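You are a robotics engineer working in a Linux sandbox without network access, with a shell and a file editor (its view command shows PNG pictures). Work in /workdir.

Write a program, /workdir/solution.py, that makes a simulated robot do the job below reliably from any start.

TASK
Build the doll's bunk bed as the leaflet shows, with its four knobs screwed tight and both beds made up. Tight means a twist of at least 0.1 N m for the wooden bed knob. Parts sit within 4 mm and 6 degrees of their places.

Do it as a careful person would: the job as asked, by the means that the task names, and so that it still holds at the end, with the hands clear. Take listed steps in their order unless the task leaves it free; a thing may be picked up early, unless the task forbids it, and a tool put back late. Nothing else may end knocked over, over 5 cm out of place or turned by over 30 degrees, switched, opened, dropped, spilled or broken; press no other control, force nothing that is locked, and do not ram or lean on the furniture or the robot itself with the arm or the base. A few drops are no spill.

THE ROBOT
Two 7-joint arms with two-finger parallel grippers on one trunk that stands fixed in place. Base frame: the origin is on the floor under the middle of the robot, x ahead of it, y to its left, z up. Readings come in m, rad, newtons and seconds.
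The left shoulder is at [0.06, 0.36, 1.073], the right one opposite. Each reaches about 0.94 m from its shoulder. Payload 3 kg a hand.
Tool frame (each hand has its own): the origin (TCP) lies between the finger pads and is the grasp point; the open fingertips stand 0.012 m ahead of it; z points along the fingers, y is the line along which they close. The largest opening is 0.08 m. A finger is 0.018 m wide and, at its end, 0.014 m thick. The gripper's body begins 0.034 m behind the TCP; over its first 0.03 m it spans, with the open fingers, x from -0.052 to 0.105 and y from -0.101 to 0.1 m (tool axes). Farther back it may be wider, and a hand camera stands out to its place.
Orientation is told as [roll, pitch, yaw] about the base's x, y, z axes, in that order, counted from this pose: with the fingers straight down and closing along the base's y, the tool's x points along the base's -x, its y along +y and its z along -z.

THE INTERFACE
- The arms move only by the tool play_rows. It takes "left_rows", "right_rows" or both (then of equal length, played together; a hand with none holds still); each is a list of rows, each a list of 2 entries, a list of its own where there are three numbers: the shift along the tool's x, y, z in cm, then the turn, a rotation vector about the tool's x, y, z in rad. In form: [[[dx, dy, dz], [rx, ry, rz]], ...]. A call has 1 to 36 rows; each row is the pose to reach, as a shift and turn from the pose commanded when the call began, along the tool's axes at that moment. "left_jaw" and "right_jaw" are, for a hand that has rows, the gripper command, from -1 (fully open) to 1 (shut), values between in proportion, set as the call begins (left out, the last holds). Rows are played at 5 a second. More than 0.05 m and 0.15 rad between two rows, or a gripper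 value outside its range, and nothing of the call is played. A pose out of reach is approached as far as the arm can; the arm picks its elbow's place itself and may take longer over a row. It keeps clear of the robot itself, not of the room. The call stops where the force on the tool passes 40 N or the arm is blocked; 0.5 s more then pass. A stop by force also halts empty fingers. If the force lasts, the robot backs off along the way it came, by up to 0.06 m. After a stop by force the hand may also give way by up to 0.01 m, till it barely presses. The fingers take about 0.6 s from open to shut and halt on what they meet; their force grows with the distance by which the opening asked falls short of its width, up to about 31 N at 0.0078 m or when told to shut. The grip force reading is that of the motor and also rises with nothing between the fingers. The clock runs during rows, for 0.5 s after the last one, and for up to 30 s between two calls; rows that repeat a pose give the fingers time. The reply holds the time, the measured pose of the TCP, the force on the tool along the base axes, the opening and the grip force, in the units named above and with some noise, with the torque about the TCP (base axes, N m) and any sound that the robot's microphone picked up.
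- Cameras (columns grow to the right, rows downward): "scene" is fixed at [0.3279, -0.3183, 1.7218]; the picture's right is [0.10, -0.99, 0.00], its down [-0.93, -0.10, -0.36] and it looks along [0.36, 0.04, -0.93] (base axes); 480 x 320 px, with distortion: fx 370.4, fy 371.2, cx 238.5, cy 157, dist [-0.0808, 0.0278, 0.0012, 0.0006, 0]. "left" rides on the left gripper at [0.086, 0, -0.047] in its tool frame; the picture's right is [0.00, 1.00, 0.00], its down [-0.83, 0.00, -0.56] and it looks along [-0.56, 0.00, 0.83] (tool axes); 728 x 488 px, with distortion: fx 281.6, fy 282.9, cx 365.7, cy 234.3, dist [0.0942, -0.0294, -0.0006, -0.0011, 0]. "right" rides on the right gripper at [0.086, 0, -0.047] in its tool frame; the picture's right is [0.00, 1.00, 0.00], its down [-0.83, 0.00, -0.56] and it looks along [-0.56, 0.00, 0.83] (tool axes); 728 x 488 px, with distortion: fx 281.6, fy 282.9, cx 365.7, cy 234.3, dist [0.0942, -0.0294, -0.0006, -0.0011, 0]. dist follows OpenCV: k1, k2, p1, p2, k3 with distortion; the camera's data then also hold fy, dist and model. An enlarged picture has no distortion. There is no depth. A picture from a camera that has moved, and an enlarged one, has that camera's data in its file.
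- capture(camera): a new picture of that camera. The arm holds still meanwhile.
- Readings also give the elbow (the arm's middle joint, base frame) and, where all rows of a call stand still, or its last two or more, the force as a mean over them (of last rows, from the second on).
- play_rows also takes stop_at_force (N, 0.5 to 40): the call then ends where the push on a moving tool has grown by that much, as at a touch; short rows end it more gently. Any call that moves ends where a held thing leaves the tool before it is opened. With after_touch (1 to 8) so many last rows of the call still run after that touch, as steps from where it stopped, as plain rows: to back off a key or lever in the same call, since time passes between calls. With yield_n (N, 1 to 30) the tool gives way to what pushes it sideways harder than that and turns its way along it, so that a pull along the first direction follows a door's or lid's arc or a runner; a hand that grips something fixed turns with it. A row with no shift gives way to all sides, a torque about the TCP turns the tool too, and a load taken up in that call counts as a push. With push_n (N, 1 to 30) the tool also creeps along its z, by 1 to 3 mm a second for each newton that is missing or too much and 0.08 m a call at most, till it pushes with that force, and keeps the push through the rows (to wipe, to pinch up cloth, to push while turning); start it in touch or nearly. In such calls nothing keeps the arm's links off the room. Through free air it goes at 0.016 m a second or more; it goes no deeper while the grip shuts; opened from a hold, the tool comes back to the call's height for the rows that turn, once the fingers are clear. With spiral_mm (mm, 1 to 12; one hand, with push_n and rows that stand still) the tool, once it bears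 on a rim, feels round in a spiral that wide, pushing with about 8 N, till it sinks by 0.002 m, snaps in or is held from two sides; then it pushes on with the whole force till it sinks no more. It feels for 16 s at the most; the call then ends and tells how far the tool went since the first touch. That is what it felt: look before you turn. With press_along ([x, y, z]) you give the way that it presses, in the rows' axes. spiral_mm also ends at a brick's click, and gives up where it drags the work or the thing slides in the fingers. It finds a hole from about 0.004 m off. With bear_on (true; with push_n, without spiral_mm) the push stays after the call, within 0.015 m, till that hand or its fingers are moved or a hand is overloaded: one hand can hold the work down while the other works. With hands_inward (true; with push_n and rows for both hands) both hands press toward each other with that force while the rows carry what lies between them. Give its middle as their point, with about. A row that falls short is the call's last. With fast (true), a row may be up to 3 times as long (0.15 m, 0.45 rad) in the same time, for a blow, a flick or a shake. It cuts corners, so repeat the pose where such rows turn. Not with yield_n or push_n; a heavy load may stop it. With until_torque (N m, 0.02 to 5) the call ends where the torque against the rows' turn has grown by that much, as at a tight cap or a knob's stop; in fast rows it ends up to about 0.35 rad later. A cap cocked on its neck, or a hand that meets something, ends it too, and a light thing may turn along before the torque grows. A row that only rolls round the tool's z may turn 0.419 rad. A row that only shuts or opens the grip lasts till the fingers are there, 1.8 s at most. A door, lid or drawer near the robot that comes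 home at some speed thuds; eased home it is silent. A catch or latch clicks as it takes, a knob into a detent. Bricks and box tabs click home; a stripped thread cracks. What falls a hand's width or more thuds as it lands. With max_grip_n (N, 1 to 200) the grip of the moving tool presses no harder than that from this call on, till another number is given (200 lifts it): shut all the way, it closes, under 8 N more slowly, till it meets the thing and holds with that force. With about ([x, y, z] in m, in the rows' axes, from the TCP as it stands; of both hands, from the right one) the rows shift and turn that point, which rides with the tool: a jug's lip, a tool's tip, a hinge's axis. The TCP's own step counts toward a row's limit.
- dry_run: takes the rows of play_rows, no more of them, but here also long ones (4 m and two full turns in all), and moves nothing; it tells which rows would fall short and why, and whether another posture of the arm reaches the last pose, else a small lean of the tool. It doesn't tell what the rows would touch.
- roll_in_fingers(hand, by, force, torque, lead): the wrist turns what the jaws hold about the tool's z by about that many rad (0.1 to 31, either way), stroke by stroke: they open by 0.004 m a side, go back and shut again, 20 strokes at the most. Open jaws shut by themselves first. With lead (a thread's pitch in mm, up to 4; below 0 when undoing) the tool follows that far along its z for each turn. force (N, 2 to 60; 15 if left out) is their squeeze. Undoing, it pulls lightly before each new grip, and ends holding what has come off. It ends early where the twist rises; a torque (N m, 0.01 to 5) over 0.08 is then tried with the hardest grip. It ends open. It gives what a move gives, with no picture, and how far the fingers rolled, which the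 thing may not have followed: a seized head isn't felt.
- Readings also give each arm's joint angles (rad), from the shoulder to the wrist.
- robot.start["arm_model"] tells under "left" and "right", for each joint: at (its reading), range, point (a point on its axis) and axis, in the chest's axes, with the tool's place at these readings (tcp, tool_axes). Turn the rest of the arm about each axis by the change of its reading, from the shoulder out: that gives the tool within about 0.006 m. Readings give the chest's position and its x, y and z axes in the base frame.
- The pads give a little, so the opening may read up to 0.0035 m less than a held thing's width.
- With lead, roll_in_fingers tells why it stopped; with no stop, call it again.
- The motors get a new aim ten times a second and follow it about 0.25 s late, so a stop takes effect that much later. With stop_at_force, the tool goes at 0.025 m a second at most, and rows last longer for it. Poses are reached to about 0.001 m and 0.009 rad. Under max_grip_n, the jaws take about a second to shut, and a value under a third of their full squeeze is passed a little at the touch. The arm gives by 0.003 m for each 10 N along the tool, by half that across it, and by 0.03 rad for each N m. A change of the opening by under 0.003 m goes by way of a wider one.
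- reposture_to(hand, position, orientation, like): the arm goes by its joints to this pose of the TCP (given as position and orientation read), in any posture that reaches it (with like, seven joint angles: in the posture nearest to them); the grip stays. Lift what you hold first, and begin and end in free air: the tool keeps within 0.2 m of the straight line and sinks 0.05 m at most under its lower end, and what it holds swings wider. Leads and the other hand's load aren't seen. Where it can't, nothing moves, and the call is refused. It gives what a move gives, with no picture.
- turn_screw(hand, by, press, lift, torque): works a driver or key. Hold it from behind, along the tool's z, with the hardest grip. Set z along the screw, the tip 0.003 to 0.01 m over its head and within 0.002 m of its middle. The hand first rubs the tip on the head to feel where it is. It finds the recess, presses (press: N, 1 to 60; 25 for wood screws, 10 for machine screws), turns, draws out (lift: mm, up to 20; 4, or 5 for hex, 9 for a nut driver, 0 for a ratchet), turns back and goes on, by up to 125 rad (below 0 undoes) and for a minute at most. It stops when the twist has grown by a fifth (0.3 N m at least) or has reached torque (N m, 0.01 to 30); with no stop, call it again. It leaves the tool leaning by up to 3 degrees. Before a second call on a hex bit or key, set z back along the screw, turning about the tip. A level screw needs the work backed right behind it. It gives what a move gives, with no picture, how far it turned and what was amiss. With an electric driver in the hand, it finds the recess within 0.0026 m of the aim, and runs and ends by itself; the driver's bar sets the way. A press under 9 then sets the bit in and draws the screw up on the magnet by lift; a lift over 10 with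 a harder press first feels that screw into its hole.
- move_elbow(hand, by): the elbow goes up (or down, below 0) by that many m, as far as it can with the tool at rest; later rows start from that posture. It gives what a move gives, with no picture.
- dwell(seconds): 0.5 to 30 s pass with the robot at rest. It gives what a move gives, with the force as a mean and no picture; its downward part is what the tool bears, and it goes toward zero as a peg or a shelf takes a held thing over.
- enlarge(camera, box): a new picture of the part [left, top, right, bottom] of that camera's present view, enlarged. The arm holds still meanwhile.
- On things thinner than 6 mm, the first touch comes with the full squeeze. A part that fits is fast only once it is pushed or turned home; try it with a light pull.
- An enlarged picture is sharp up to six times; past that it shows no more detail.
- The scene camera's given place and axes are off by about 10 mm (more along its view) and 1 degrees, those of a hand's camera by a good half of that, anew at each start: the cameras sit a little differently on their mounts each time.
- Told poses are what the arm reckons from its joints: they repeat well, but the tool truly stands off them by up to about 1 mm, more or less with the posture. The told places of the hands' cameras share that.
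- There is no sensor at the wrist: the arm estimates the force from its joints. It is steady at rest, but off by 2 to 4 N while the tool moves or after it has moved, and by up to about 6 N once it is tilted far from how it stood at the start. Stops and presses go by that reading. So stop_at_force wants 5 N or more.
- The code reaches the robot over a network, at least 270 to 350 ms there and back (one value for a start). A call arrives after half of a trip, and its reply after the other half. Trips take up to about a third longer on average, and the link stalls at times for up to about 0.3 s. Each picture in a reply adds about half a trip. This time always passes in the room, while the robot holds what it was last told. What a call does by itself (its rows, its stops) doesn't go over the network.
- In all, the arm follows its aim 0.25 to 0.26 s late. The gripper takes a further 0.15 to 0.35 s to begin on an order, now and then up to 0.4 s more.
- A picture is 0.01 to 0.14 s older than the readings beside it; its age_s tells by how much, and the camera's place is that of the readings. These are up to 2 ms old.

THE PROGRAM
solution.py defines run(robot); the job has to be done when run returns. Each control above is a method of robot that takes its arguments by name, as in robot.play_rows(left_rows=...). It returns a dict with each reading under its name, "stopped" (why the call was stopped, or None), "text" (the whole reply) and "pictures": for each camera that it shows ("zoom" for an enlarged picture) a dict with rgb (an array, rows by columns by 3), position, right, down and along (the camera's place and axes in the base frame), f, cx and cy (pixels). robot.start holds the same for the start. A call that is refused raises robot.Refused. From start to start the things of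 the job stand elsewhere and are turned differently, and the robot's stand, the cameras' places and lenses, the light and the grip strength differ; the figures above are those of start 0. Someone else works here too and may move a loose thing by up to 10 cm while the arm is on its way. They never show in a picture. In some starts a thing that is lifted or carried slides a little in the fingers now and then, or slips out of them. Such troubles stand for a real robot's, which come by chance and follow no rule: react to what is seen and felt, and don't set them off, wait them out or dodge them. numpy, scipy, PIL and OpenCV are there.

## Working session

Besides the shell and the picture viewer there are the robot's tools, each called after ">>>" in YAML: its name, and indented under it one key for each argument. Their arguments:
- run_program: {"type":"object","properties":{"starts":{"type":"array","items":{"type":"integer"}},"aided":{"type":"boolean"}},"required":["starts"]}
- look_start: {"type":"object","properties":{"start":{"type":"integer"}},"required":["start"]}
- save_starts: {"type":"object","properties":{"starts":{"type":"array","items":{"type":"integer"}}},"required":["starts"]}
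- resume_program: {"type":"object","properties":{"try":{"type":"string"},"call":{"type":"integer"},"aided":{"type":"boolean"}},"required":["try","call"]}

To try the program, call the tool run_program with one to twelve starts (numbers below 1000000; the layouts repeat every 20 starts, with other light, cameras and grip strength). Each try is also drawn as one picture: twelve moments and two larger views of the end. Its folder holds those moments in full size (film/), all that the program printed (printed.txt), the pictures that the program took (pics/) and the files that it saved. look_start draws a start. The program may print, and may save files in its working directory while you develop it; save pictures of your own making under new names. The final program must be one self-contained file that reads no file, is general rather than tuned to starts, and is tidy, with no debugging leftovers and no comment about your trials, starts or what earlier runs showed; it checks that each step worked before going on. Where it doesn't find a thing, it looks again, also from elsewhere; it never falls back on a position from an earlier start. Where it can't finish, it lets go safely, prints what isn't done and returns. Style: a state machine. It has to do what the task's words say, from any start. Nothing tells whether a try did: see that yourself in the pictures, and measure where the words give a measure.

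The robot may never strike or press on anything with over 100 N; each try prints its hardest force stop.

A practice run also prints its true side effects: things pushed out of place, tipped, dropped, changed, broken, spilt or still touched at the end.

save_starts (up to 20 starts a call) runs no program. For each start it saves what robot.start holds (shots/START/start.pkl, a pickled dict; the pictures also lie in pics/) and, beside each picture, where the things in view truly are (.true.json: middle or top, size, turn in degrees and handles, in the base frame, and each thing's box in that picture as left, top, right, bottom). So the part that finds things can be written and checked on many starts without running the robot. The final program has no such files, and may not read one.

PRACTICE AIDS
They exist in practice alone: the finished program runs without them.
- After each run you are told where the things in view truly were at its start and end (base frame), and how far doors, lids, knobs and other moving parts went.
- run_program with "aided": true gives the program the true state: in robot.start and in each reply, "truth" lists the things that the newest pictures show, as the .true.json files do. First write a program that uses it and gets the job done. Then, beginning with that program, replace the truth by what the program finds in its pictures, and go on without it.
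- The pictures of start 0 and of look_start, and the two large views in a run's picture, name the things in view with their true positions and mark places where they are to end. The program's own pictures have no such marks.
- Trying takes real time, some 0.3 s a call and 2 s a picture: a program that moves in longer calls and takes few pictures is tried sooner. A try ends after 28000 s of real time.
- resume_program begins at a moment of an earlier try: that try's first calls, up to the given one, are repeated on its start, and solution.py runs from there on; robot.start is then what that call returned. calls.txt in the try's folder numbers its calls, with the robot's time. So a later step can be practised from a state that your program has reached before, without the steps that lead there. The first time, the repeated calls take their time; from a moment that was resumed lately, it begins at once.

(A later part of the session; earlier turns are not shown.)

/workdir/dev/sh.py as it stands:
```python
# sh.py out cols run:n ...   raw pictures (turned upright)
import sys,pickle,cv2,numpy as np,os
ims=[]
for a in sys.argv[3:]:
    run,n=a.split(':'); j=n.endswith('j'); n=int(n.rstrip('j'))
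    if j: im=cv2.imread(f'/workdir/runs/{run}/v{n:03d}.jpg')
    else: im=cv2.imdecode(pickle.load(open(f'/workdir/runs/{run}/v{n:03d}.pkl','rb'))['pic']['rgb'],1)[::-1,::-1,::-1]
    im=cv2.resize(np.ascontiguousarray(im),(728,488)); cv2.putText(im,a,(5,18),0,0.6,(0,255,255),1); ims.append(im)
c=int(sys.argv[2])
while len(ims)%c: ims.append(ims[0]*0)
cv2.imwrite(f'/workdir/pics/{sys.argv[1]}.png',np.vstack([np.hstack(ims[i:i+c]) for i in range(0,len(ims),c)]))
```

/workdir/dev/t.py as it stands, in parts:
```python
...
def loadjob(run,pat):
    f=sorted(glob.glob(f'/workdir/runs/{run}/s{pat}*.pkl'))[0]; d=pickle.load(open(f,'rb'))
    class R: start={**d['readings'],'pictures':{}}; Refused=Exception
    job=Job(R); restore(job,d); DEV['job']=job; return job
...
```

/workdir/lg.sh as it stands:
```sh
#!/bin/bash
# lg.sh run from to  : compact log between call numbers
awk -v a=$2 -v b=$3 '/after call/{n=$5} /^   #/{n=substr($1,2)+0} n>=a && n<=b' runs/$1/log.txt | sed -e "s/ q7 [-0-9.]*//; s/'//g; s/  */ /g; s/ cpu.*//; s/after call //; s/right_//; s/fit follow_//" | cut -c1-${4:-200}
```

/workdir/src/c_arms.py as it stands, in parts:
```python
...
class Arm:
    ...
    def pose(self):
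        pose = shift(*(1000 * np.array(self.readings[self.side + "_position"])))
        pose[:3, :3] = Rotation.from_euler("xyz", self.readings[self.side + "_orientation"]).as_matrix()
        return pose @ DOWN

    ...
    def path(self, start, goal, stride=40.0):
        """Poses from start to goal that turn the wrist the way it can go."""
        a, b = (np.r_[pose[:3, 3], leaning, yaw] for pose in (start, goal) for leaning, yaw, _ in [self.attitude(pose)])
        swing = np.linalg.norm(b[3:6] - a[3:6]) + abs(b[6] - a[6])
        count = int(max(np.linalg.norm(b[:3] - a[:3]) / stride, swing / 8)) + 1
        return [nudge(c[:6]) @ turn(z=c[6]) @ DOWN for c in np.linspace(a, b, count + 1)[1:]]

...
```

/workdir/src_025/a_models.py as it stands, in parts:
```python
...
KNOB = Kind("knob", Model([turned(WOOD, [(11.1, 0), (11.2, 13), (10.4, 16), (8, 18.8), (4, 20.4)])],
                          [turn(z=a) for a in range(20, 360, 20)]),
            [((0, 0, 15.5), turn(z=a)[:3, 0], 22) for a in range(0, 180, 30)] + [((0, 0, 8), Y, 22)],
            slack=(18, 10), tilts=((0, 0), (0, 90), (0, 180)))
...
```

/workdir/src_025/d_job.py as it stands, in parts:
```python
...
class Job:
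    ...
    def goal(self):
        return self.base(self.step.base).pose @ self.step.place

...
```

```bash
cd /workdir; python dev/ks3.py 025 | tail -n +17
```

```text
('upper frame', 'direct', 'ok') 12
025_start65 #258 [139.5, 139.4, 139.1] stroke [] slid -1.0 FAIL
025_start68 #244 [139.2, 139.0, 138.9] stroke [] slid -0.8 FAIL
025_start64 #230 [139.1, 139.1, 138.7] stroke [] slid -0.5 FAIL
025_start70 #165 [139.0, 138.6, 137.5] stroke [132.5] slid -0.1 
025_start67 #239 [138.8, 138.5, 138.6] stroke [] slid -0.2 FAIL
025_start75 #217 [138.8, 138.7, 138.5] stroke [] slid -0.3 FAIL
025_start73 #165 [138.7, 138.5, 138.5] stroke [] slid -0.5 FAIL
025_start74 #168 [138.7, 138.6, 138.7] stroke [] slid 0.0 FAIL
025_start67 #214 [138.6, 137.3] stroke [136.3] slid -0.4 
025_start72 #169 [138.6, 136.8] stroke [135.3] slid -0.6 
025_start65 #170 [138.5, 138.2, 138.1] stroke [] slid 3.7 FAIL
025_start69 #236 [138.4, 138.1, 137.7] stroke [134.3] slid -0.1 
025_start71 #216 [138.4, 138.2, 138.3] stroke [] slid 0.0 FAIL
025_start66 #219 [138.2, 138.0, 137.8] stroke [135.8] slid 0.5 
025_start74 #256 [137.7] stroke [136.8] slid -0.7 
025_start67 #276 [137.6] stroke [136.8] slid -0.6 
025_start73 #204 [137.6, 137.6, 135.9] stroke [135.3] slid -0.8 
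025_start65 #272 [137.5] stroke [136.8] slid -1.1 
025_start68 #195 [137.5, 137.2] stroke [135.8] slid -0.4 
025_start74 #207 [137.5, 137.4] stroke [136.3] slid -0.6 
025_start72 #194 [137.4] stroke [136.5] slid -0.4 
025_start68 #171 [137.3] stroke [136.2] slid -0.5 
025_start71 #192 [137.3] stroke [136.7] slid -0.3 
025_start73 #254 [137.3] stroke [136.3] slid -0.7 
025_start66 #245 [137.2] stroke [136.4] slid -0.5 
025_start69 #188 [137.2] stroke [135.8] slid 0.4 
025_start70 #227 [137.2] stroke [136.3] slid -0.2 
025_start75 #230 [137.2] stroke [136.0] slid -0.3 
025_start64 #182 [137.1] stroke [136.1] slid -0.7 
025_start65 #209 [137.1] stroke [136.3] slid -0.4 
025_start65 #233 [137.1] stroke [136.3] slid -0.3 
025_start75 #193 [137.1] stroke [136.4] slid -0.4 
025_start67 #190 [137.0] stroke [136.3] slid -0.2 
025_start68 #220 [137.0] stroke [136.1] slid -0.4 
025_start68 #257 [137.0] stroke [136.3] slid -0.4 
025_start71 #168 [137.0] stroke [136.3] slid -0.2 
025_start64 #243 [136.9] stroke [136.2] slid -0.4 
025_start74 #183 [136.9] stroke [136.2] slid -0.1 
025_start71 #229 [136.8] stroke [135.8] slid -0.1 
025_start75 #169 [136.8] stroke [135.9] slid -0.3 
025_start64 #206 [136.7] stroke [135.7] slid -0.2 
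025_start72 #218 [136.7] stroke [135.5] slid 0.1 
025_start66 #195 [136.6] stroke [136.0] slid 0.1 
025_start67 #252 [136.6] stroke [135.9] slid 0.0 
025_start69 #164 [136.6] stroke [135.5] slid 0.1 
025_start71 #253 [136.6] stroke [136.0] slid -0.2 
025_start74 #232 [136.6] stroke [135.8] slid 0.2 
025_start75 #254 [136.6] stroke [135.7] slid -0.1 
025_start64 #267 [136.5] stroke [136.0] slid -0.4 
025_start73 #180 [136.5] stroke [135.6] slid -0.3 
025_start70 #203 [136.4] stroke [135.9] slid 0.2 
025_start65 #185 [136.3] stroke [135.6] slid 3.7 
025_start66 #171 [136.3] stroke [135.8] slid 0.1 
025_start69 #212 [136.3] stroke [135.4] slid -0.1 
025_start72 #242 [136.3] stroke [135.3] slid 0.2 
025_start73 #230 [136.3] stroke [135.5] slid 0.2 
025_start70 #251 [136.0] stroke [135.6] slid 0.8 
```

```bash
cd /workdir; ./lg.sh 022_start13 205 250 190 | head -70; sed -n 300,360p runs/022_start13/log.txt | cut -c1-220
```

```text
 #206 t=522.1 r 8 {} [ 1.6 -11. 301. ] wr -12 w 5.2 g 39.6 F [0.7, -0.3, 2.2] Tz 0.1 
 TRUE held bunk ladder off in tool [-3.4 1.7 -2.3] tilt 58 yaw -45.0
 #208 t=525.0 r 7 {} [191.1 -12.2 300.2] wr 1 w 5.2 g 40.0 F [-0.9, -1.2, 1.7] Tz 0.03 
 TRUE held bunk ladder off in tool [-3.6 0.7 -2.4] tilt 58 yaw -45.0
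 bed lower frame v[205, 207, 209] sup 0.91 [ 2. 29.4 -0.4 0. 0. 0.2] moved [0.3 1.1 0.2 0. 0. 0.4]
== carry 209 step ladder/9
 #210 t=529.0 r 10 {} [ 69.7 -56.5 159.9] wr -5 w 5.2 g 40.2 F [0.6, -2.8, -2.0] Tz 0.22 
== align 210 step ladder/9
 TRUE held bunk ladder off in tool [-3.7 0.9 -0.9] tilt 3 yaw -45.0
 held ladder v[211] sup 0.87 [ 55.8 -41.8 14. 1.4 -0.2 0.2] slid [-1.2 0.2 1.5] [-0.1 -1.5 -0. ]
 bed upper frame v[211] sup 0.97 [ 1.5 28.9 114.3 0. 0. 0.2] moved [-0.5 -0.5 -0.2 0. 0. 0. ]
 #212 t=533.6 r 3 {} [ 69.2 -22. 159.3] wr -7 w 5.2 g 40.5 F [0.2, -4.7, 0.0] Tz 0.28 
== seat 212 step ladder/9
 #213 t=535.6 r 6 {stop_at_force: 6} [ 69. -21.8 150.5] wr -7 w 5.2 g 40.2 F [1.3, -1.7, 1.2] Tz 0.19 stopped in row 6 (right hand): the force on the tool changed by as much as was asked; th
 #214 t=538.4 r 10 {push_n: 9} [ 69.1 -21.8 150.2] wr -7 w 5.2 g 40.3 F [0.5, -3.9, 8.4] Tz 0.42 
 #215 t=555.5 r 10 {push_n: 9, spiral_mm: 2.5} [ 69.9 -22.2 150.2] wr -7 w 5.2 g 39.5 F [1.1, -1.4, 7.0] Tz 0.24 [the right tool went since the first touch: [0.0002, -0.0008, -0.0001]]
TROUBLE the ladder does not go in
== give_up 215 step ladder/9
GIVEUP ladder
 #216 t=559.5 r 15 {} [235. 33.5 157.8] wr 0 w 5.2 g 40.4 F [0.9, -4.7, -1.1] Tz 0.43 
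 #217 t=561.1 r 4 {stop_at_force: 8.0} [234.5 32.4 144. ] wr 0 w 5.2 g 40.0 F [1.6, -1.7, 0.3] Tz 0.22 
 #218 t=563.0 r 1 {jaw: -1.0} [234.3 33. 144.3] wr 0 w 80.0 g 0.2 F [1.6, -2.2, 0.0] Tz 0.3 
 #219 t=567.7 r 19 {} [ -49.5 -370.4 373.5] wr -28 w 80.0 g 0.1 F [-1.1, -1.3, 0.6] Tz 0.1 
== choose 219 step guard rail/8
   #155 t=363.0 r 20 {} [198.1  57.2 160.2] wr -123 q7 1.216 w 44.1 g 0.0 F [-0.5, -5.0, -0.3] Tz 0.04   
   #157 t=368.3 r 19 {} [220.9  17.7 159.9] wr 0 q7 -0.703 w 44.1 g 0.0 F [-0.3, -1.3, -0.1] Tz 0.09   
   #159 t=373.5 r 19 {} [243.8  58.5 159.1] wr 119 q7 -2.676 w 44.1 g 0.0 F [-1.6, -2.7, -0.7] Tz 0.22   
      fit follow_bed lower frame v[150, 152, 154, 156, 158, 160] sup 0.95 [ 1.2 30.  -0.2  0.   0.   0.1] moved [-0.8  0.   0.4  0.   0.   0.1]
      fit follow_part mattress v[150, 152, 154, 156, 158, 160] sup 1.00 [ 226.5 -110.8   -0.6    0.     0.    -0. ] moved [-0.2  0.   0.   0.   0.   0. ]
      fit follow_part blue pillow v[150, 152, 154, 156, 158, 160] sup 0.98 [354.  -15.4  -0.6   0.    0.  179.9] moved [-0.4 -0.2  0.   0.   0.   0.2]
      fit follow_part purple pillow v[150, 152, 154, 156, 158, 160] sup 0.95 [ 354.  -110.8   -0.6    0.     0.   180. ] moved [-0.5  0.1  0.   0.   0.   1. ]
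      fit follow_part guard rail v[150, 152, 154, 156, 158, 160] sup 0.91 [-173.4  -80.4    1.4    0.     0.   179.9] moved [-0.1  0.1  0.   0.   0.  -0.2]
      fit follow_part knob v[150, 152, 154, 156, 158, 160] sup 0.93 [-158.5   44.5   -0.6    0.     0.    13.1] moved [-0.2 -0.4  0.   0.   0.   0. ]
      fit follow_part knob v[150, 152, 154, 156, 158, 160] sup 0.93 [-218.7   44.8   -0.6    0.     0.     0.4] moved [-0.3 -0.9  0.   0.   0.  -0.1]
      fit follow_part knob v[150, 152, 154, 156, 158, 160] sup 0.93 [-340.3   45.2   -0.6    0.     0.    11. ] moved [-0.8 -0.3  0.   0.   0.  -0.1]
      fit follow_part knob v[150, 152, 154, 156, 158, 160] sup 0.91 [-279.    45.    -0.6    0.     0.    12.9] moved [-0.4 -0.7  0.   0.   0.   0.1]
      match ladder 0.46 0.53 [174.6  92.8   7.4  85.   34.8  34.8]
      match ladder 0.77 0.82 [ 173.8   93.5   -2.6  -39.5   96.7 -104.5]
      fit follow_part ladder v[150, 152, 154, 156, 158, 160] sup 0.82 [ 173.8   93.5   -2.6  -39.6   96.7 -104.5] moved [ 0.  0.  0.  0. -0.  0.]
== choose after call 160 step ladder/10 cpu 84
== approach after call 160 step ladder/9 cpu 85
   #161 t=387.7 r 22 {'right_jaw': 0.62} [258.9   8.1  99.2] wr -29 q7 -0.492 w 15.1 g 0.0 F [-0.7, -0.3, -0.9] Tz 0.12   
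   #162 t=392.0 r 17 {'right_jaw': 0.62} [270.8 -26.4  59.2] wr -130 q7 1.096 w 15.1 g 0.0 F [0.1, -0.5, -0.6] Tz 0.22   
      fit follow_part ladder v[163] sup 0.83 [ 172.5   93.4   -2.6  -39.5   96.7 -104.5] moved [ 1.  -0.1 -0.9  0.   0.  -0. ]
== grasp after call 163 step ladder/9 cpu 85
   #164 t=393.7 r 1 {} [268.3 -25.5  49.7] wr -130 q7 1.089 w 15.1 g 0.0 F [-1.4, -1.2, 2.0] Tz 0.11   
   #165 t=396.5 r 10 {'stop_at_force': 8.0} [264.  -20.8  19.3] wr -131 q7 1.093 w 15.1 g 0.0 F [1.6, -3.5, 1.4] Tz 0.26   
   #166 t=398.0 r 1 {'max_grip_n': 200, 'right_jaw': 1.0} [264.3 -21.2  19. ] wr -131 q7 1.1 w 5.2 g 39.9 F [0.1, -2.7, -0.9] Tz 0.05   
   #167 t=399.6 r 4 {} [264.5 -21.8  48.9] wr -131 q7 1.101 w 5.2 g 40.1 F [0.7, -2.4, -2.4] Tz 0.08   
== carry after call 167 step ladder/9 cpu 85
   #168 t=406.9 r 32 {} [ 68.8 -55.1 161.9] wr -5 q7 -2.361 w 5.2 g 40.1 F [-1.6, -2.4, -1.5] Tz 0.22   
== align after call 168 step ladder/9 cpu 85
      TRUE held bunk ladder off in tool [-4.4  0.8  0.7] tilt 4 yaw -45.0
      held ladder v[169] sup 0.95 [ 54.  -38.2  15.4   2.3   0.2  -0. ] slid [-3.  -0.8  2.4] [ 0.1 -2.2  0. ]
      fit follow_bed upper frame v[169] sup 0.96 [  1.8  29.1 114.8   0.    0.    0.1] moved [ 0.6 -0.9  0.4  0.   0.  -0. ]
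   #170 t=409.2 r 3 {} [ 69.9 -22.  162. ] wr -7 q7 -2.248 w 5.2 g 39.8 F [-1.7, -4.6, -1.8] Tz 0.25   
== seat after call 170 step ladder/9 cpu 85
   #171 t=411.3 r 7 {'stop_at_force': 6} [ 69.  -21.8 153.5] wr -7 q7 -2.269 w 5.2 g 40.3 F [0.0, -4.3, 0.1] Tz 0.41  stopped in row 6 (right hand): the force on the tool changed by as much as was asked; the commanded po
   #172 t=414.1 r 10 {'push_n': 9} [ 69.  -22.1 153.1] wr -7 q7 -2.29 w 5.2 g 39.9 F [0.3, -4.7, 8.0] Tz 0.51   
   #173 t=431.2 r 10 {'push_n': 9, 'spiral_mm': 2.5} [ 71.5 -24.  152. ] wr -5 q7 -2.286 w 5.2 g 40.3 F [-0.3, -2.2, 7.0] Tz 0.41   ['the right tool went since the first touch: [0.0005, -0.0032, -0.001]']
TROUBLE the ladder does not go in
== recover after call 173 step ladder/9 cpu 85
   #174 t=433.7 r 8 {} [ 72.  -23.8 299.6] wr -6 q7 -1.766 w 5.2 g 40.2 F [-2.1, -3.7, -0.8] Tz 0.2   
   #175 t=434.9 r 1 {} [ 71.6 -23.9 302.8] wr -6 q7 -1.78 w 5.2 g 40.2 F [-0.9, -3.0, -2.9] Tz 0.14   
   #176 t=438.0 r 11 {} [-228.3  -10.9  301.1] wr -35 q7 -0.079 w 5.2 g 40.2 F [-0.9, -2.7, 1.0] Tz 0.02   
      TRUE held bunk ladder off in tool [-3.3  1.5 -1.9] tilt 61 yaw -45.0
   #178 t=441.0 r 8 {} [  1.4 -10.3 301.3] wr -13 q7 -0.335 w 5.2 g 40.2 F [-2.6, -4.0, 2.5] Tz 0.06   
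      TRUE held bunk ladder off in tool [-3.6  1.5 -2.5] tilt 61 yaw -45.0
   #180 t=443.9 r 7 {} [191.4 -11.  301.1] wr 0 q7 -0.597 w 5.2 g 39.4 F [0.3, 1.1, 1.6] Tz 0.19   
      TRUE held bunk ladder off in tool [-3.7  1.3 -1.7] tilt 61 yaw -45.0
      fit follow_bed lower frame v[177, 179, 181] sup 0.92 [ 2.2 29.9 -0.3  0.   0.   0. ] moved [ 0.3  0.9  0.2  0.   0.  -0.1]
== carry after call 181 step ladder/9 cpu 86
   #182 t=447.8 r 10 {} [ 69.5 -56.5 161.4] wr -5 q7 -1.176 w 5.2 g 40.1 F [-0.6, -4.5, -0.6] Tz 0.32   
== align after call 182 step ladder/9 cpu 86
      TRUE held bunk ladder off in tool [-3.9  1.  -1.9] tilt 2 yaw -45.0
      held ladder v[183] sup 0.94 [ 55.2 -41.6  15.5   1.5   0.1   0.4] slid [-2.2 -0.2  0.7] [-0.1 -1.5  0. ]
      fit follow_bed upper frame v[183] sup 0.97 [  1.9  29.2 114.6   0.    0.    0.1] moved [-0.3 -0.7  0.2  0.   0.   0.1]
   #184 t=450.1 r 3 {} [ 69.3 -21.8 161. ] wr -7 q7 -1.126 w 5.2 g 40.2 F [0.7, -4.9, -1.3] Tz 0.41   
== seat after call 184 step ladder/9 cpu 87
   #185 t=452.3 r 7 {'stop_at_force': 6} [ 69.1 -21.  152.1] wr -7 q7 -1.133 w 5.2 g 39.6 F [0.0, -3.6, 0.5] Tz 0.44  stopped in row 6 (right hand): the force on the tool changed by as much as was asked; the commanded po
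   #186 t=455.1 r 10 {'push_n': 9} [ 69.5 -21.8 151.6] wr -7 q7 -1.136 w 5.2 g 39.9 F [-1.6, -1.5, 8.9] Tz 0.1   
   #187 t=472.2 r 10 {'push_n': 9, 'spiral_mm': 2.5} [ 68.  -22.8 150.9] wr -8 q7 -1.098 w 5.2 g 39.9 F [1.4, -4.5, 9.0] Tz 0.25   ['the right tool went since the first touch: [-0.0019, 0.0002, -0.0008]']
TROUBLE the ladder does not go in
== recover after call 187 step ladder/9 cpu 87
   #188 t=474.7 r 8 {} [ 66.8 -21.8 298.9] wr -7 q7 -0.946 w 5.2 g 40.1 F [1.3, -3.4, -1.1] Tz 0.33   
```

```bash
cd /workdir; for d in runs/*/; do n=$(basename $d); [ -f $d/log.txt ] || continue; inj=$(grep -c -E "^(DROP|OFFSET|INJECT|SLIP)" $d/log.txt); t=$(grep -E "^TROUBLE" $d/log.txt | sed 's/TROUBLE //' | sort | uniq -c | tr -s ' ' | tr '\n' ';' | cut -c1-170); echo "$n inj=$inj $(grep -c 'is built' $d/printed.txt) $t"; done | awk '$2=="inj=0" || /^025/' | tail -70
```

```text
014_start0 inj=0 0  2 the blue pillow is not where it was;
014_start1 inj=0 0  2 the blue pillow is not where it was;
014_start2 inj=0 0  2 the blue pillow is not where it was;
015_start3 inj=0 0  1 the knob does not go in; 2 the right hand did not arrive: it fell short;
015_start4 inj=0 0  3 the bed is not to be seen;
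015_start5 inj=0 0  3 the bed is not to be seen;
016_start3 inj=0 0  1 the knob does not sit right; 1 there is no way to take the knob;
017_start3 inj=0 0  1 the fingers missed a knob;
018_start3 inj=0 1 
019_start26 inj=0 0  2 play_rows was refused: row 4 steps farther than a row can; nothing moved; 2 the left hand did not arrive: it fell short;
019_start27 inj=0 0  4 play_rows was refused: row 4 steps farther than a row can; nothing moved; 1 the post slipped out of the fingers;
019_start28 inj=0 0  4 play_rows was refused: row 4 steps farther than a row can; nothing moved;
019_start29 inj=0 0  2 play_rows was refused: row 4 steps farther than a row can; nothing moved; 2 the left hand did not arrive: it fell short;
019_start30 inj=0 0  2 play_rows was refused: row 4 steps farther than a row can; nothing moved; 2 the left hand did not arrive: it fell short;
019_start31 inj=0 0  2 play_rows was refused: row 4 steps farther than a row can; nothing moved; 2 the left hand did not arrive: it fell short;
019_start32 inj=0 0  2 play_rows was refused: row 4 steps farther than a row can; nothing moved; 2 the left hand did not arrive: it fell short;
019_start33 inj=0 0  1 play_rows was refused: row 4 steps farther than a row can; nothing moved; 3 the left hand did not arrive: it fell short; 1 the mattress does not go in; 1 the right han
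019_start34 inj=0 0  2 play_rows was refused: row 4 steps farther than a row can; nothing moved; 2 the left hand did not arrive: it fell short;
019_start35 inj=0 0  2 the mattress does not go in; 1 the mattress slipped out of the fingers; 1 the right hand did not arrive: stopped in row 10 (right hand): the held thing left the tool; 
019_start38 inj=0 0  2 play_rows was refused: row 4 steps farther than a row can; nothing moved; 2 the left hand did not arrive: it fell short;
019_start39 inj=0 0  2 play_rows was refused: row 4 steps farther than a row can; nothing moved; 2 the left hand did not arrive: it fell short;
020_start40 inj=0 1  1 the bed is not where it was; 1 the blue pillow is not where it was; 1 the fingers missed the knob; 1 the left hand did not arrive: it fell short;
020_start41 inj=0 0  1 the mattress is not where it was; 5 there is no way to take the upper frame;
020_start42 inj=0 1  1 the bed is not where it was; 1 the knob does not sit right; 1 the left hand did not arrive: it fell short; 1 the right hand did not arrive: stopped in row 1 (right han
020_start43 inj=0 1  1 the bed is not where it was; 1 the left hand did not arrive: it fell short; 1 the right hand did not arrive: stopped in row 4 (right hand): the held thing left the too
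020_start44 inj=0 1  1 the bed is not where it was; 1 the left hand did not arrive: it fell short;
020_start45 inj=0 1  1 the bed is not where it was; 1 the left hand did not arrive: it fell short;
020_start46 inj=0 0  5 the bed is not where it was; 1 the right hand did not arrive: stopped in row 4 (right hand): the held thing left the tool; the commanded pose is now the measured one;
020_start47 inj=0 1  1 the bed is not where it was;
020_start48 inj=0 1  1 the blue pillow slipped out of the fingers; 1 the left hand did not arrive: it fell short;
020_start49 inj=0 1  1 the bed is not where it was; 1 the fingers missed a knob;
020_start50 inj=0 0  5 the bed is not where it was; 1 the left hand did not arrive: it fell short;
020_start51 inj=0 1  1 the left hand did not arrive: it fell short;
021_start47 inj=0 1  1 the guard rail does not go in;
022_start7 inj=0 0  6 the right hand did not arrive: it fell short;
024_start52 inj=0 0 
024_start53 inj=0 0 
025_start64 inj=1 1  2 the bed is not where it was; 1 the knob does not go in; 1 the mattress is not where it was;
025_start65 inj=1 1  2 the knob does not go in;
025_start66 inj=1 1 
025_start67 inj=1 1  1 the knob does not go in; 1 the right hand did not arrive: stopped in row 8 (right hand): the held thing left the tool; the commanded pose is now the measured one;
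025_start68 inj=1 1  1 the knob does not go in;
025_start69 inj=1 1 
025_start70 inj=1 0  1 the knob slipped out of the fingers; 9 there is no way to take the knob;
025_start71 inj=1 1  1 the knob does not go in;
025_start72 inj=1 1  1 the mattress is not where it was;
025_start73 inj=1 1  1 the knob does not go in;
025_start74 inj=1 1  1 the knob does not go in;
025_start75 inj=1 1  1 the knob does not go in;
```

```bash
cd /workdir; cat dev/x3.py; cat dev/t.py; cat dev/p5.py; cat dev/mock.py | head -60
```

```text
STOP=lambda job,name: job.right.readings["t"]>TLIM
MOST_TRIES=7
_init=Job.__init__
def init(self,robot):
    _init(self,robot); x=float(robot.start['pictures']['scene']['position'][0]) if robot.start['pictures'] else 0
    rng=DEV['rng']=np.random.default_rng(int(abs(x)*1e5)+SEED)
    pick=[int(rng.choice(g)) for g,p in GROUPS if rng.random()<p]
    DEV['drops']={id(LEAFLET[n]):rng.choice([0,rng.uniform(0,1)],p=[.3,.7]) for n in pick}; log('SCENARIO',pick,list(DEV['drops'].values()))
Job.__init__=init
_carry=Job.carry
def carry(self):
    share=DEV['drops'].pop(id(self.step),None); arm=self.right; k=self.part.kind
    if share is not None and arm.holds(self.move.width):
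        poses=[]; follow=arm.follow
        class Got(Exception): pass
        def grab(p,**o): poses.extend(p); raise Got
        arm.follow=grab
        try: _carry(self)
        except Got: pass
        del arm.follow
        i=min(int(share*len(poses)),len(poses)-1)
        if i: arm.follow(poses[:i])
        log('DROP',k.name,'mid',round(share,2),rel(arm.pose@self.grip))
        arm.follow(arm.path(arm.pose,poses[i])+poses[i+1:],opening=self.move.width+14)
    return _carry(self)
Job.carry=carry
_gu=Job.give_up
def give_up(self):
    if not self.steps or self.slack_knobs and self.step.kind is not KNOB: log('GIVEUP end'); return _gu(self)
    log('GIVEUP',self.step.kind.name)
    if self.grip is not None and self.right.holds(self.move.width): _gu(self)
    self.grip=None; self.steps=[s for s in self.steps if s.base is not BOARD]; s=self.steps.pop(0); self.tries=0
    if s.kind in(UPPER_FRAME,POST): return None
    if self.missing(s.kind)<0 and self.part in self.loose: self.loose.remove(self.part); self.holders.append(self.part)
    return self.choose
Job.give_up=give_up
_sv=Job.survey
def survey(self):
    try: return _sv(self)
    except Trouble: self.tries+=2; raise
Job.survey=survey
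_cw=Job.clear_way
def clear_way(self):
    try: return _cw(self)
    except Trouble: self.tries+=2; raise
Job.clear_way=clear_way
import sys,pickle,glob,importlib,os,time
import numpy as np, cv2
os.chdir('/tmp')
for f in sorted(glob.glob('/workdir/src/[a-z]_*.py')): exec(compile(open(f).read(),f,'exec'))
os.chdir('/workdir')
fit=_fit
np.set_printoptions(precision=2,suppress=True,linewidth=200)
ST0=pickle.load(open('/workdir/shots/0/start.pkl','rb'))
def loadjob(run,pat):
    f=sorted(glob.glob(f'/workdir/runs/{run}/s{pat}*.pkl'))[0]; d=pickle.load(open(f,'rb'))
    class R: start={**d['readings'],'pictures':{}}; Refused=Exception
    job=Job(R); restore(job,d); DEV['job']=job; return job
def loadview(run,n,job):
    d=pickle.load(open(f'/workdir/runs/{run}/v{n:03d}.pkl','rb')); p=dict(d['pic']); p['rgb']=cv2.imdecode(p['rgb'],1)
    v=View(p,job.right.correction,job.right.gains,[Thing(Model(finger_shapes(d['opening'])),d['tool'])]); v.n=n; v.tool=d['tool']; v.truth=d['truth']; v.opening=d['opening']
    if job.grip is not None: v.screens.append(Thing(job.part.model,d['tool']@job.grip))
    return v
def draw(v,scene,things,reach=0.4):
    im=np.ascontiguousarray(v.rgb.clip(0,255).astype(np.uint8))
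    scene=scene+[t for t in things if t not in scene]
    o=outline(v,scene,things)
    if len(o[0]):
        off,tr,den=match_edges(v,*o,reach); px=v.project(o[0])[0]
        for p,n,d,t,x in zip(px,o[1],off,tr,den):
            c=(0,255,0) if t>0.2 and abs(d)<1.5 else (255,0,0) if x else (255,255,0)
            cv2.circle(im,tuple(np.round(p*16).astype(int)),12,c,-1,cv2.LINE_AA,4)
    return im[::-1,::-1,::-1]
def sheet(ims,cols=2,name='m1',size=(728,488)):
    ims=[cv2.resize(np.ascontiguousarray(i),size) for i in ims]
    while len(ims)%cols: ims.append(ims[0]*0)
    cv2.imwrite(f'/workdir/pics/{name}.png',np.vstack([np.hstack(ims[i:i+cols]) for i in range(0,len(ims),cols)]))
exec(open('/workdir/dev/p3.py').read())
mode=sys.argv[1]; rng=np.random.default_rng(1)
_ri=Relief.__init__
def ri(self,board,things):
    _ri(self,board,things)
    if 'L' in mode:
        y,x=np.indices(self.heights.shape)-self.HALF[::-1,None,None]
        leaf=np.where(np.abs(x-10)<(245 if 'B' in mode else 215),np.clip((y-(172 if 'B' in mode else 185))*2.0,-9,260),-9)
        self.heights=np.where(y>171,leaf,self.heights).astype(np.float32)
Relief.__init__=ri
def mc(n):
    job=fresh(n); k=POST; p=job.candidates()[0]; job.loose.remove(p)
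    relief=Relief(job.board,job.standing)
    while True:
        pose=shift(*p.pose[:2,3],729)@turn(z=rng.uniform(0,360))@k.rests[0]
        pose=shift(*(pose[:3,2]*(1,1,0)*rng.uniform(35,85)+rng.normal(0,5,3)*(1,1,0)))@pose
        pose=relief.settle(k.model,pose)
        if place(pose,k.model.middle)[2]<729+30 and (place(inverse(BP)@pose,k.model.corners)[:,1]<185).all(): break
    p.pose=pose; p.holder=None; job.loose.append(p); out=[]
    while job.step.kind is POST:
        r=go(job); out.append(r.split(' (')[0])
        if 'FAIL' in r: break
        job.loose.remove(job.part); job.built.append(job.part); job.steps.pop(0)
    print(n,rel(shift(*place(pose,k.model.middle)))[:3].round(),round(heading((inverse(BP)@pose)[:3,2])),'tilt',round(90-lean(pose)),'|'.join(out),flush=True)
for i in range(24): mc(2+i%4)
exec(open('/workdir/dev/t.py').read())
class Mock:
    class Refused(Exception): pass
    def __init__(s,job): s.job=job; s.r=job.right.readings; s.n=0; s.width=21.3
    def setpose(s,side,p):
        s.r[side+'_position']=list(p[:3,3]/1000); s.r[side+'_orientation']=list(Rotation.from_matrix((p@inverse(DOWN))[:3,:3]).as_euler('xyz'))
    def play_rows(s,**k):
        side='left' if 'left_rows' in k else 'right'; arm=getattr(s.job,side); rows=k[side+'_rows']; assert 1<=len(rows)<=36,len(rows)
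        prev=np.eye(4)
        for i,(d,r) in enumerate(rows):
            p=shift(*(10*np.array(d)))@turn(*np.degrees(r)); st=inverse(prev)@p; rv=np.radians(rotation_vector(st)); dist=np.linalg.norm(st[:3,3])
            lim=0.419 if np.linalg.norm(rv[:2])<1e-3 and dist<0.2 else 0.15
            if dist>50 or np.linalg.norm(rv)>lim: print('   !!! ROW',i,dist,rv)
            prev=p
        stopped=None; end=arm.pose@prev
        if k.get('stop_at_force')==6.0: stopped='force'; end=raised(end,6)
        s.setpose(side,end)
        if side+'_jaw' in k:
            w=(1-k[side+'_jaw'])*40; s.r[side+'_gripper_width']=(s.width if w==0 and len(rows)<2 else w)/1000; s.r[side+'_finger_force']=20. if w==0 else 0
        return {**s.r,'stopped':stopped,'text':''}
    def roll_in_fingers(s,**k): return {**s.r,'stopped':'the twist rose to the torque','text':''}
if __name__=='__main__':
    job=loadjob('019_start26','222_tighten'); m=Mock(job); job.left.robot=job.right.robot=m
    job.look=lambda:None; job.follow_bed=lambda *a:1
    print(job.tighten_knobs()); LOG.close(); print(''.join(l[:120]+'\n' for l in open('/tmp/log.txt').read().split('\n')[:42]))
```

```bash
cd /workdir; cat > dev/ks4.py <<'E'
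exec(open('/workdir/dev/t.py').read())
R=[]
for p in sys.argv[1:]:
  for f in sorted(glob.glob(f'/workdir/runs/{p}_*/s*_run_down.pkl')+glob.glob(f'/workdir/runs/{p}_*/s*_recover.pkl')):
    run=f.split('/')[-2]; n=os.path.basename(f)[1:-4]
    job=loadjob(run,n)
    if job.grip is None or job.part.kind is not KNOB: continue
    h=(job.right.pose@job.grip)[2,3]-job.board.pose[2,3]
    if 130<h<142: R.append((round(h,1),run,n,round((job.right.pose@job.grip)[2,3]-job.goal[2,3]+135,1)))
for r in sorted(R)[::-1]: print(*r)
E
python dev/ks4.py 025 | head -32; ./lg.sh 025_start64 0 420 170 | grep -B12 -A3 "TROUBLE the bed" | head -70
```

```text
139.1 025_start65 260_recover 138.7
138.9 025_start68 246_recover 138.8
138.7 025_start74 170_recover 139.0
138.7 025_start64 232_recover 138.8
138.6 025_start67 241_recover 138.3
138.5 025_start75 219_recover 138.1
138.3 025_start73 167_recover 138.2
138.3 025_start71 218_recover 138.0
138.2 025_start65 172_recover 138.2
137.8 025_start66 221_run_down 137.7
137.7 025_start74 256_run_down 137.2
137.7 025_start69 238_run_down 137.5
137.6 025_start67 276_run_down 137.2
137.5 025_start70 167_run_down 137.3
137.5 025_start65 272_run_down 137.1
137.4 025_start74 208_run_down 137.4
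137.4 025_start72 194_run_down 137.2
137.3 025_start67 215_run_down 137.4
137.2 025_start75 230_run_down 136.9
137.2 025_start73 254_run_down 137.1
137.2 025_start70 227_run_down 137.0
137.2 025_start68 196_run_down 137.4
137.2 025_start68 171_run_down 137.2
137.2 025_start66 245_run_down 136.8
137.1 025_start75 193_run_down 136.7
137.1 025_start71 192_run_down 137.3
137.1 025_start71 168_run_down 137.3
137.1 025_start67 190_run_down 136.9
137.1 025_start65 233_run_down 136.4
137.1 025_start65 209_run_down 137.1
137.1 025_start64 182_run_down 137.2
137.0 025_start74 183_run_down 137.1
```

```bash
cd /workdir; grep -n -B9 -A1 "TROUBLE the bed" runs/025_start64/log.txt | cut -c1-210
```

```text
663-   #428 t=1108.4 r 1 {'max_grip_n': 10, 'right_jaw': 1.0} [ 225.9 -108.5   19.7] wr 98 q7 -2.389 w 55.9 g 8.9 F [0.2, 0.8, 2.1] Tz 0.02   
664-   #429 t=1110.0 r 4 {} [ 225.6 -109.1   49.3] wr 98 q7 -2.407 w 55.9 g 9.1 F [0.9, 1.1, -0.6] Tz -0.08   
665-== carry after call 429 step mattress/4 cpu 72
666-   #430 t=1113.7 r 14 {} [  1.1  -9.6 179.1] wr 76 q7 -2.016 w 55.9 g 9.2 F [-1.1, -1.4, 3.0] Tz 0.03   
667-== align after call 430 step mattress/4 cpu 72
668-      TRUE held doll mattress off in tool [-0.1 -0.  -0.5] tilt 0 yaw -46.0
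669-      held mattress v[431] sup 0.99 [  1.1  -8.9 159.6   0.3   0.2  -1.1] slid [-0.  -0.7 -0. ] [ 0.  -0.1 -0. ]
670-      fit follow_bed upper frame v[431] sup 0.54 [  2.9  34.3 114.8   0.    0.   -1.3] moved [ 0.  -1.1 -0.1  0.   0.   0.3]
671-      fit follow_bed upper frame v[431] sup 0.50 [  3.1  43.4 114.9   0.    0.   -1.4] moved [-0.   8.   0.   0.   0.   0.1]
672:TROUBLE the bed is not where it was
673-== recover after call 431 step mattress/4 cpu 73
--
680-      TRUE held doll mattress off in tool [-1.   1.   0.1] tilt 16 yaw -135.0
681-      fit follow_bed lower frame v[434, 436, 438] sup 0.91 [ 2.4 34.9  0.   0.   0.  -1.3] moved [-0.5 -0.6  0.1  0.   0.   0.2]
682-== carry after call 438 step mattress/4 cpu 73
683-   #439 t=1132.0 r 16 {} [  1.3 -10.5 178.9] wr 76 q7 -1.953 w 55.9 g 8.8 F [-1.7, 0.2, 0.2] Tz 0.05   
684-== align after call 439 step mattress/4 cpu 73
685-      TRUE held doll mattress off in tool [-0.3  1.1  0.4] tilt 0 yaw -47.0
686-      held mattress v[440] sup 0.97 [  1.8  -9.7 159.1  -0.1   0.   -1.5] slid [ 0.4 -0.2  0.3] [ 0.  -0.1 -0. ]
687-      fit follow_bed upper frame v[440] sup 0.53 [  3.3  34.4 114.9   0.    0.   -1.2] moved [ 0.9 -0.5  0.   0.   0.   0.2]
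688-      fit follow_bed upper frame v[440] sup 0.48 [  3.5  43.5 114.9   0.    0.   -1.4] moved [ 0.9  8.7  0.   0.   0.  -0.1]
689:TROUBLE the bed is not where it was
690-== recover after call 440 step mattress/4 cpu 74
```

```bash
cd /workdir; sed -n 690,712p runs/025_start64/log.txt | cut -c1-200; grep -h -A2 "held mattress" runs/025_*/log.txt | grep "follow_bed upper" | awk '{print $7}' | sort | tr '\n' ' '; ls runs/025_start64/v431* ; python dev/sh.py m1 2 025_start64:431 025_start64:440
```

```text
== recover after call 440 step mattress/4 cpu 74
   #441 t=1135.3 r 5 {} [  1.4 -10.7 195.6] wr 76 q7 -1.965 w 55.9 g 9.2 F [-1.0, 0.5, -0.5] Tz -0.08   
   #442 t=1139.3 r 16 {} [-230.   -11.2  301.3] wr -35 q7 -0.101 w 55.9 g 9.0 F [2.8, 0.8, 0.3] Tz 0.03   
      TRUE held doll mattress off in tool [-0.9  1.1 -0.3] tilt 16 yaw -135.0
   #444 t=1142.4 r 8 {} [  0.2 -10.1 301.1] wr -13 q7 -0.41 w 55.9 g 9.0 F [1.4, 0.1, 1.1] Tz 0.06   
      TRUE held doll mattress off in tool [-1.1  0.8 -0.6] tilt 16 yaw -135.0
   #446 t=1145.2 r 7 {} [189.6 -10.3 301.2] wr 0 q7 -0.663 w 55.9 g 9.0 F [0.8, -0.4, -0.4] Tz 0.19   
      TRUE held doll mattress off in tool [-1.4  0.7 -0.6] tilt 16 yaw -135.0
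      fit follow_bed lower frame v[443, 445, 447] sup 0.94 [ 2.6 35.   0.   0.   0.  -1.4] moved [ 0.1  0.1  0.1  0.   0.  -0. ]
== carry after call 447 step mattress/4 cpu 75
   #448 t=1150.1 r 16 {} [  1.  -10.7 179.6] wr 76 q7 -1.909 w 55.9 g 9.1 F [0.3, 0.0, 1.0] Tz 0.0   
== align after call 448 step mattress/4 cpu 75
      TRUE held doll mattress off in tool [-1.1  0.4 -0.2] tilt 0 yaw -47.0
      held mattress v[449] sup 0.98 [  1.2 -10.1 159.6   0.2   0.   -1.5] slid [-0.2  0.3  0.2] [-0.  -0.   0.1]
      fit follow_bed upper frame v[449] sup 0.56 [  3.2  34.2 114.9   0.    0.   -1.1] moved [ 0.6 -0.8 -0.   0.   0.   0.2]
      fit follow_bed upper frame v[449] sup 0.49 [  3.4  43.3 114.9   0.    0.   -1.4] moved [ 0.7  8.3  0.1  0.   0.  -0.1]
   #450 t=1152.9 r 3 {} [  3.2  33.2 179.3] wr 74 q7 -1.868 w 55.9 g 9.0 F [0.1, -0.2, -0.9] Tz -0.02   
   #451 t=1155.0 r 6 {'stop_at_force': 8.0} [  3.4  33.8 156.7] wr 74 q7 -1.852 w 55.9 g 9.1 F [0.0, -0.2, 0.5] Tz 0.16   
== seat after call 451 step mattress/4 cpu 76
   #452 t=1156.8 r 5 {'stop_at_force': 6} [  3.1  33.9 145.1] wr 74 q7 -1.843 w 55.9 g 8.6 F [0.6, -0.4, 2.0] Tz 0.03   
== release after call 452 step mattress/4 cpu 76
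   #453 t=1158.2 r 1 {'right_jaw': -0.7} [  3.1  33.9 145.2] wr 74 q7 -1.843 w 67.8 g 0.1 F [1.2, -0.3, 2.1] Tz 0.08   
   #454 t=1160.2 r 5 {} [  3.   33.8 178.9] wr 74 q7 -1.868 w 67.8 g 0.1 F [-0.1, -0.8, -0.9] Tz -0.01   
0.48 0.49 0.50 0.53 0.54 0.56 0.63 0.70 0.81 0.83 0.83 0.84 0.84 0.87 0.88 0.90 0.90 runs/025_start64/v431.jpg
runs/025_start64/v431.pkl
```

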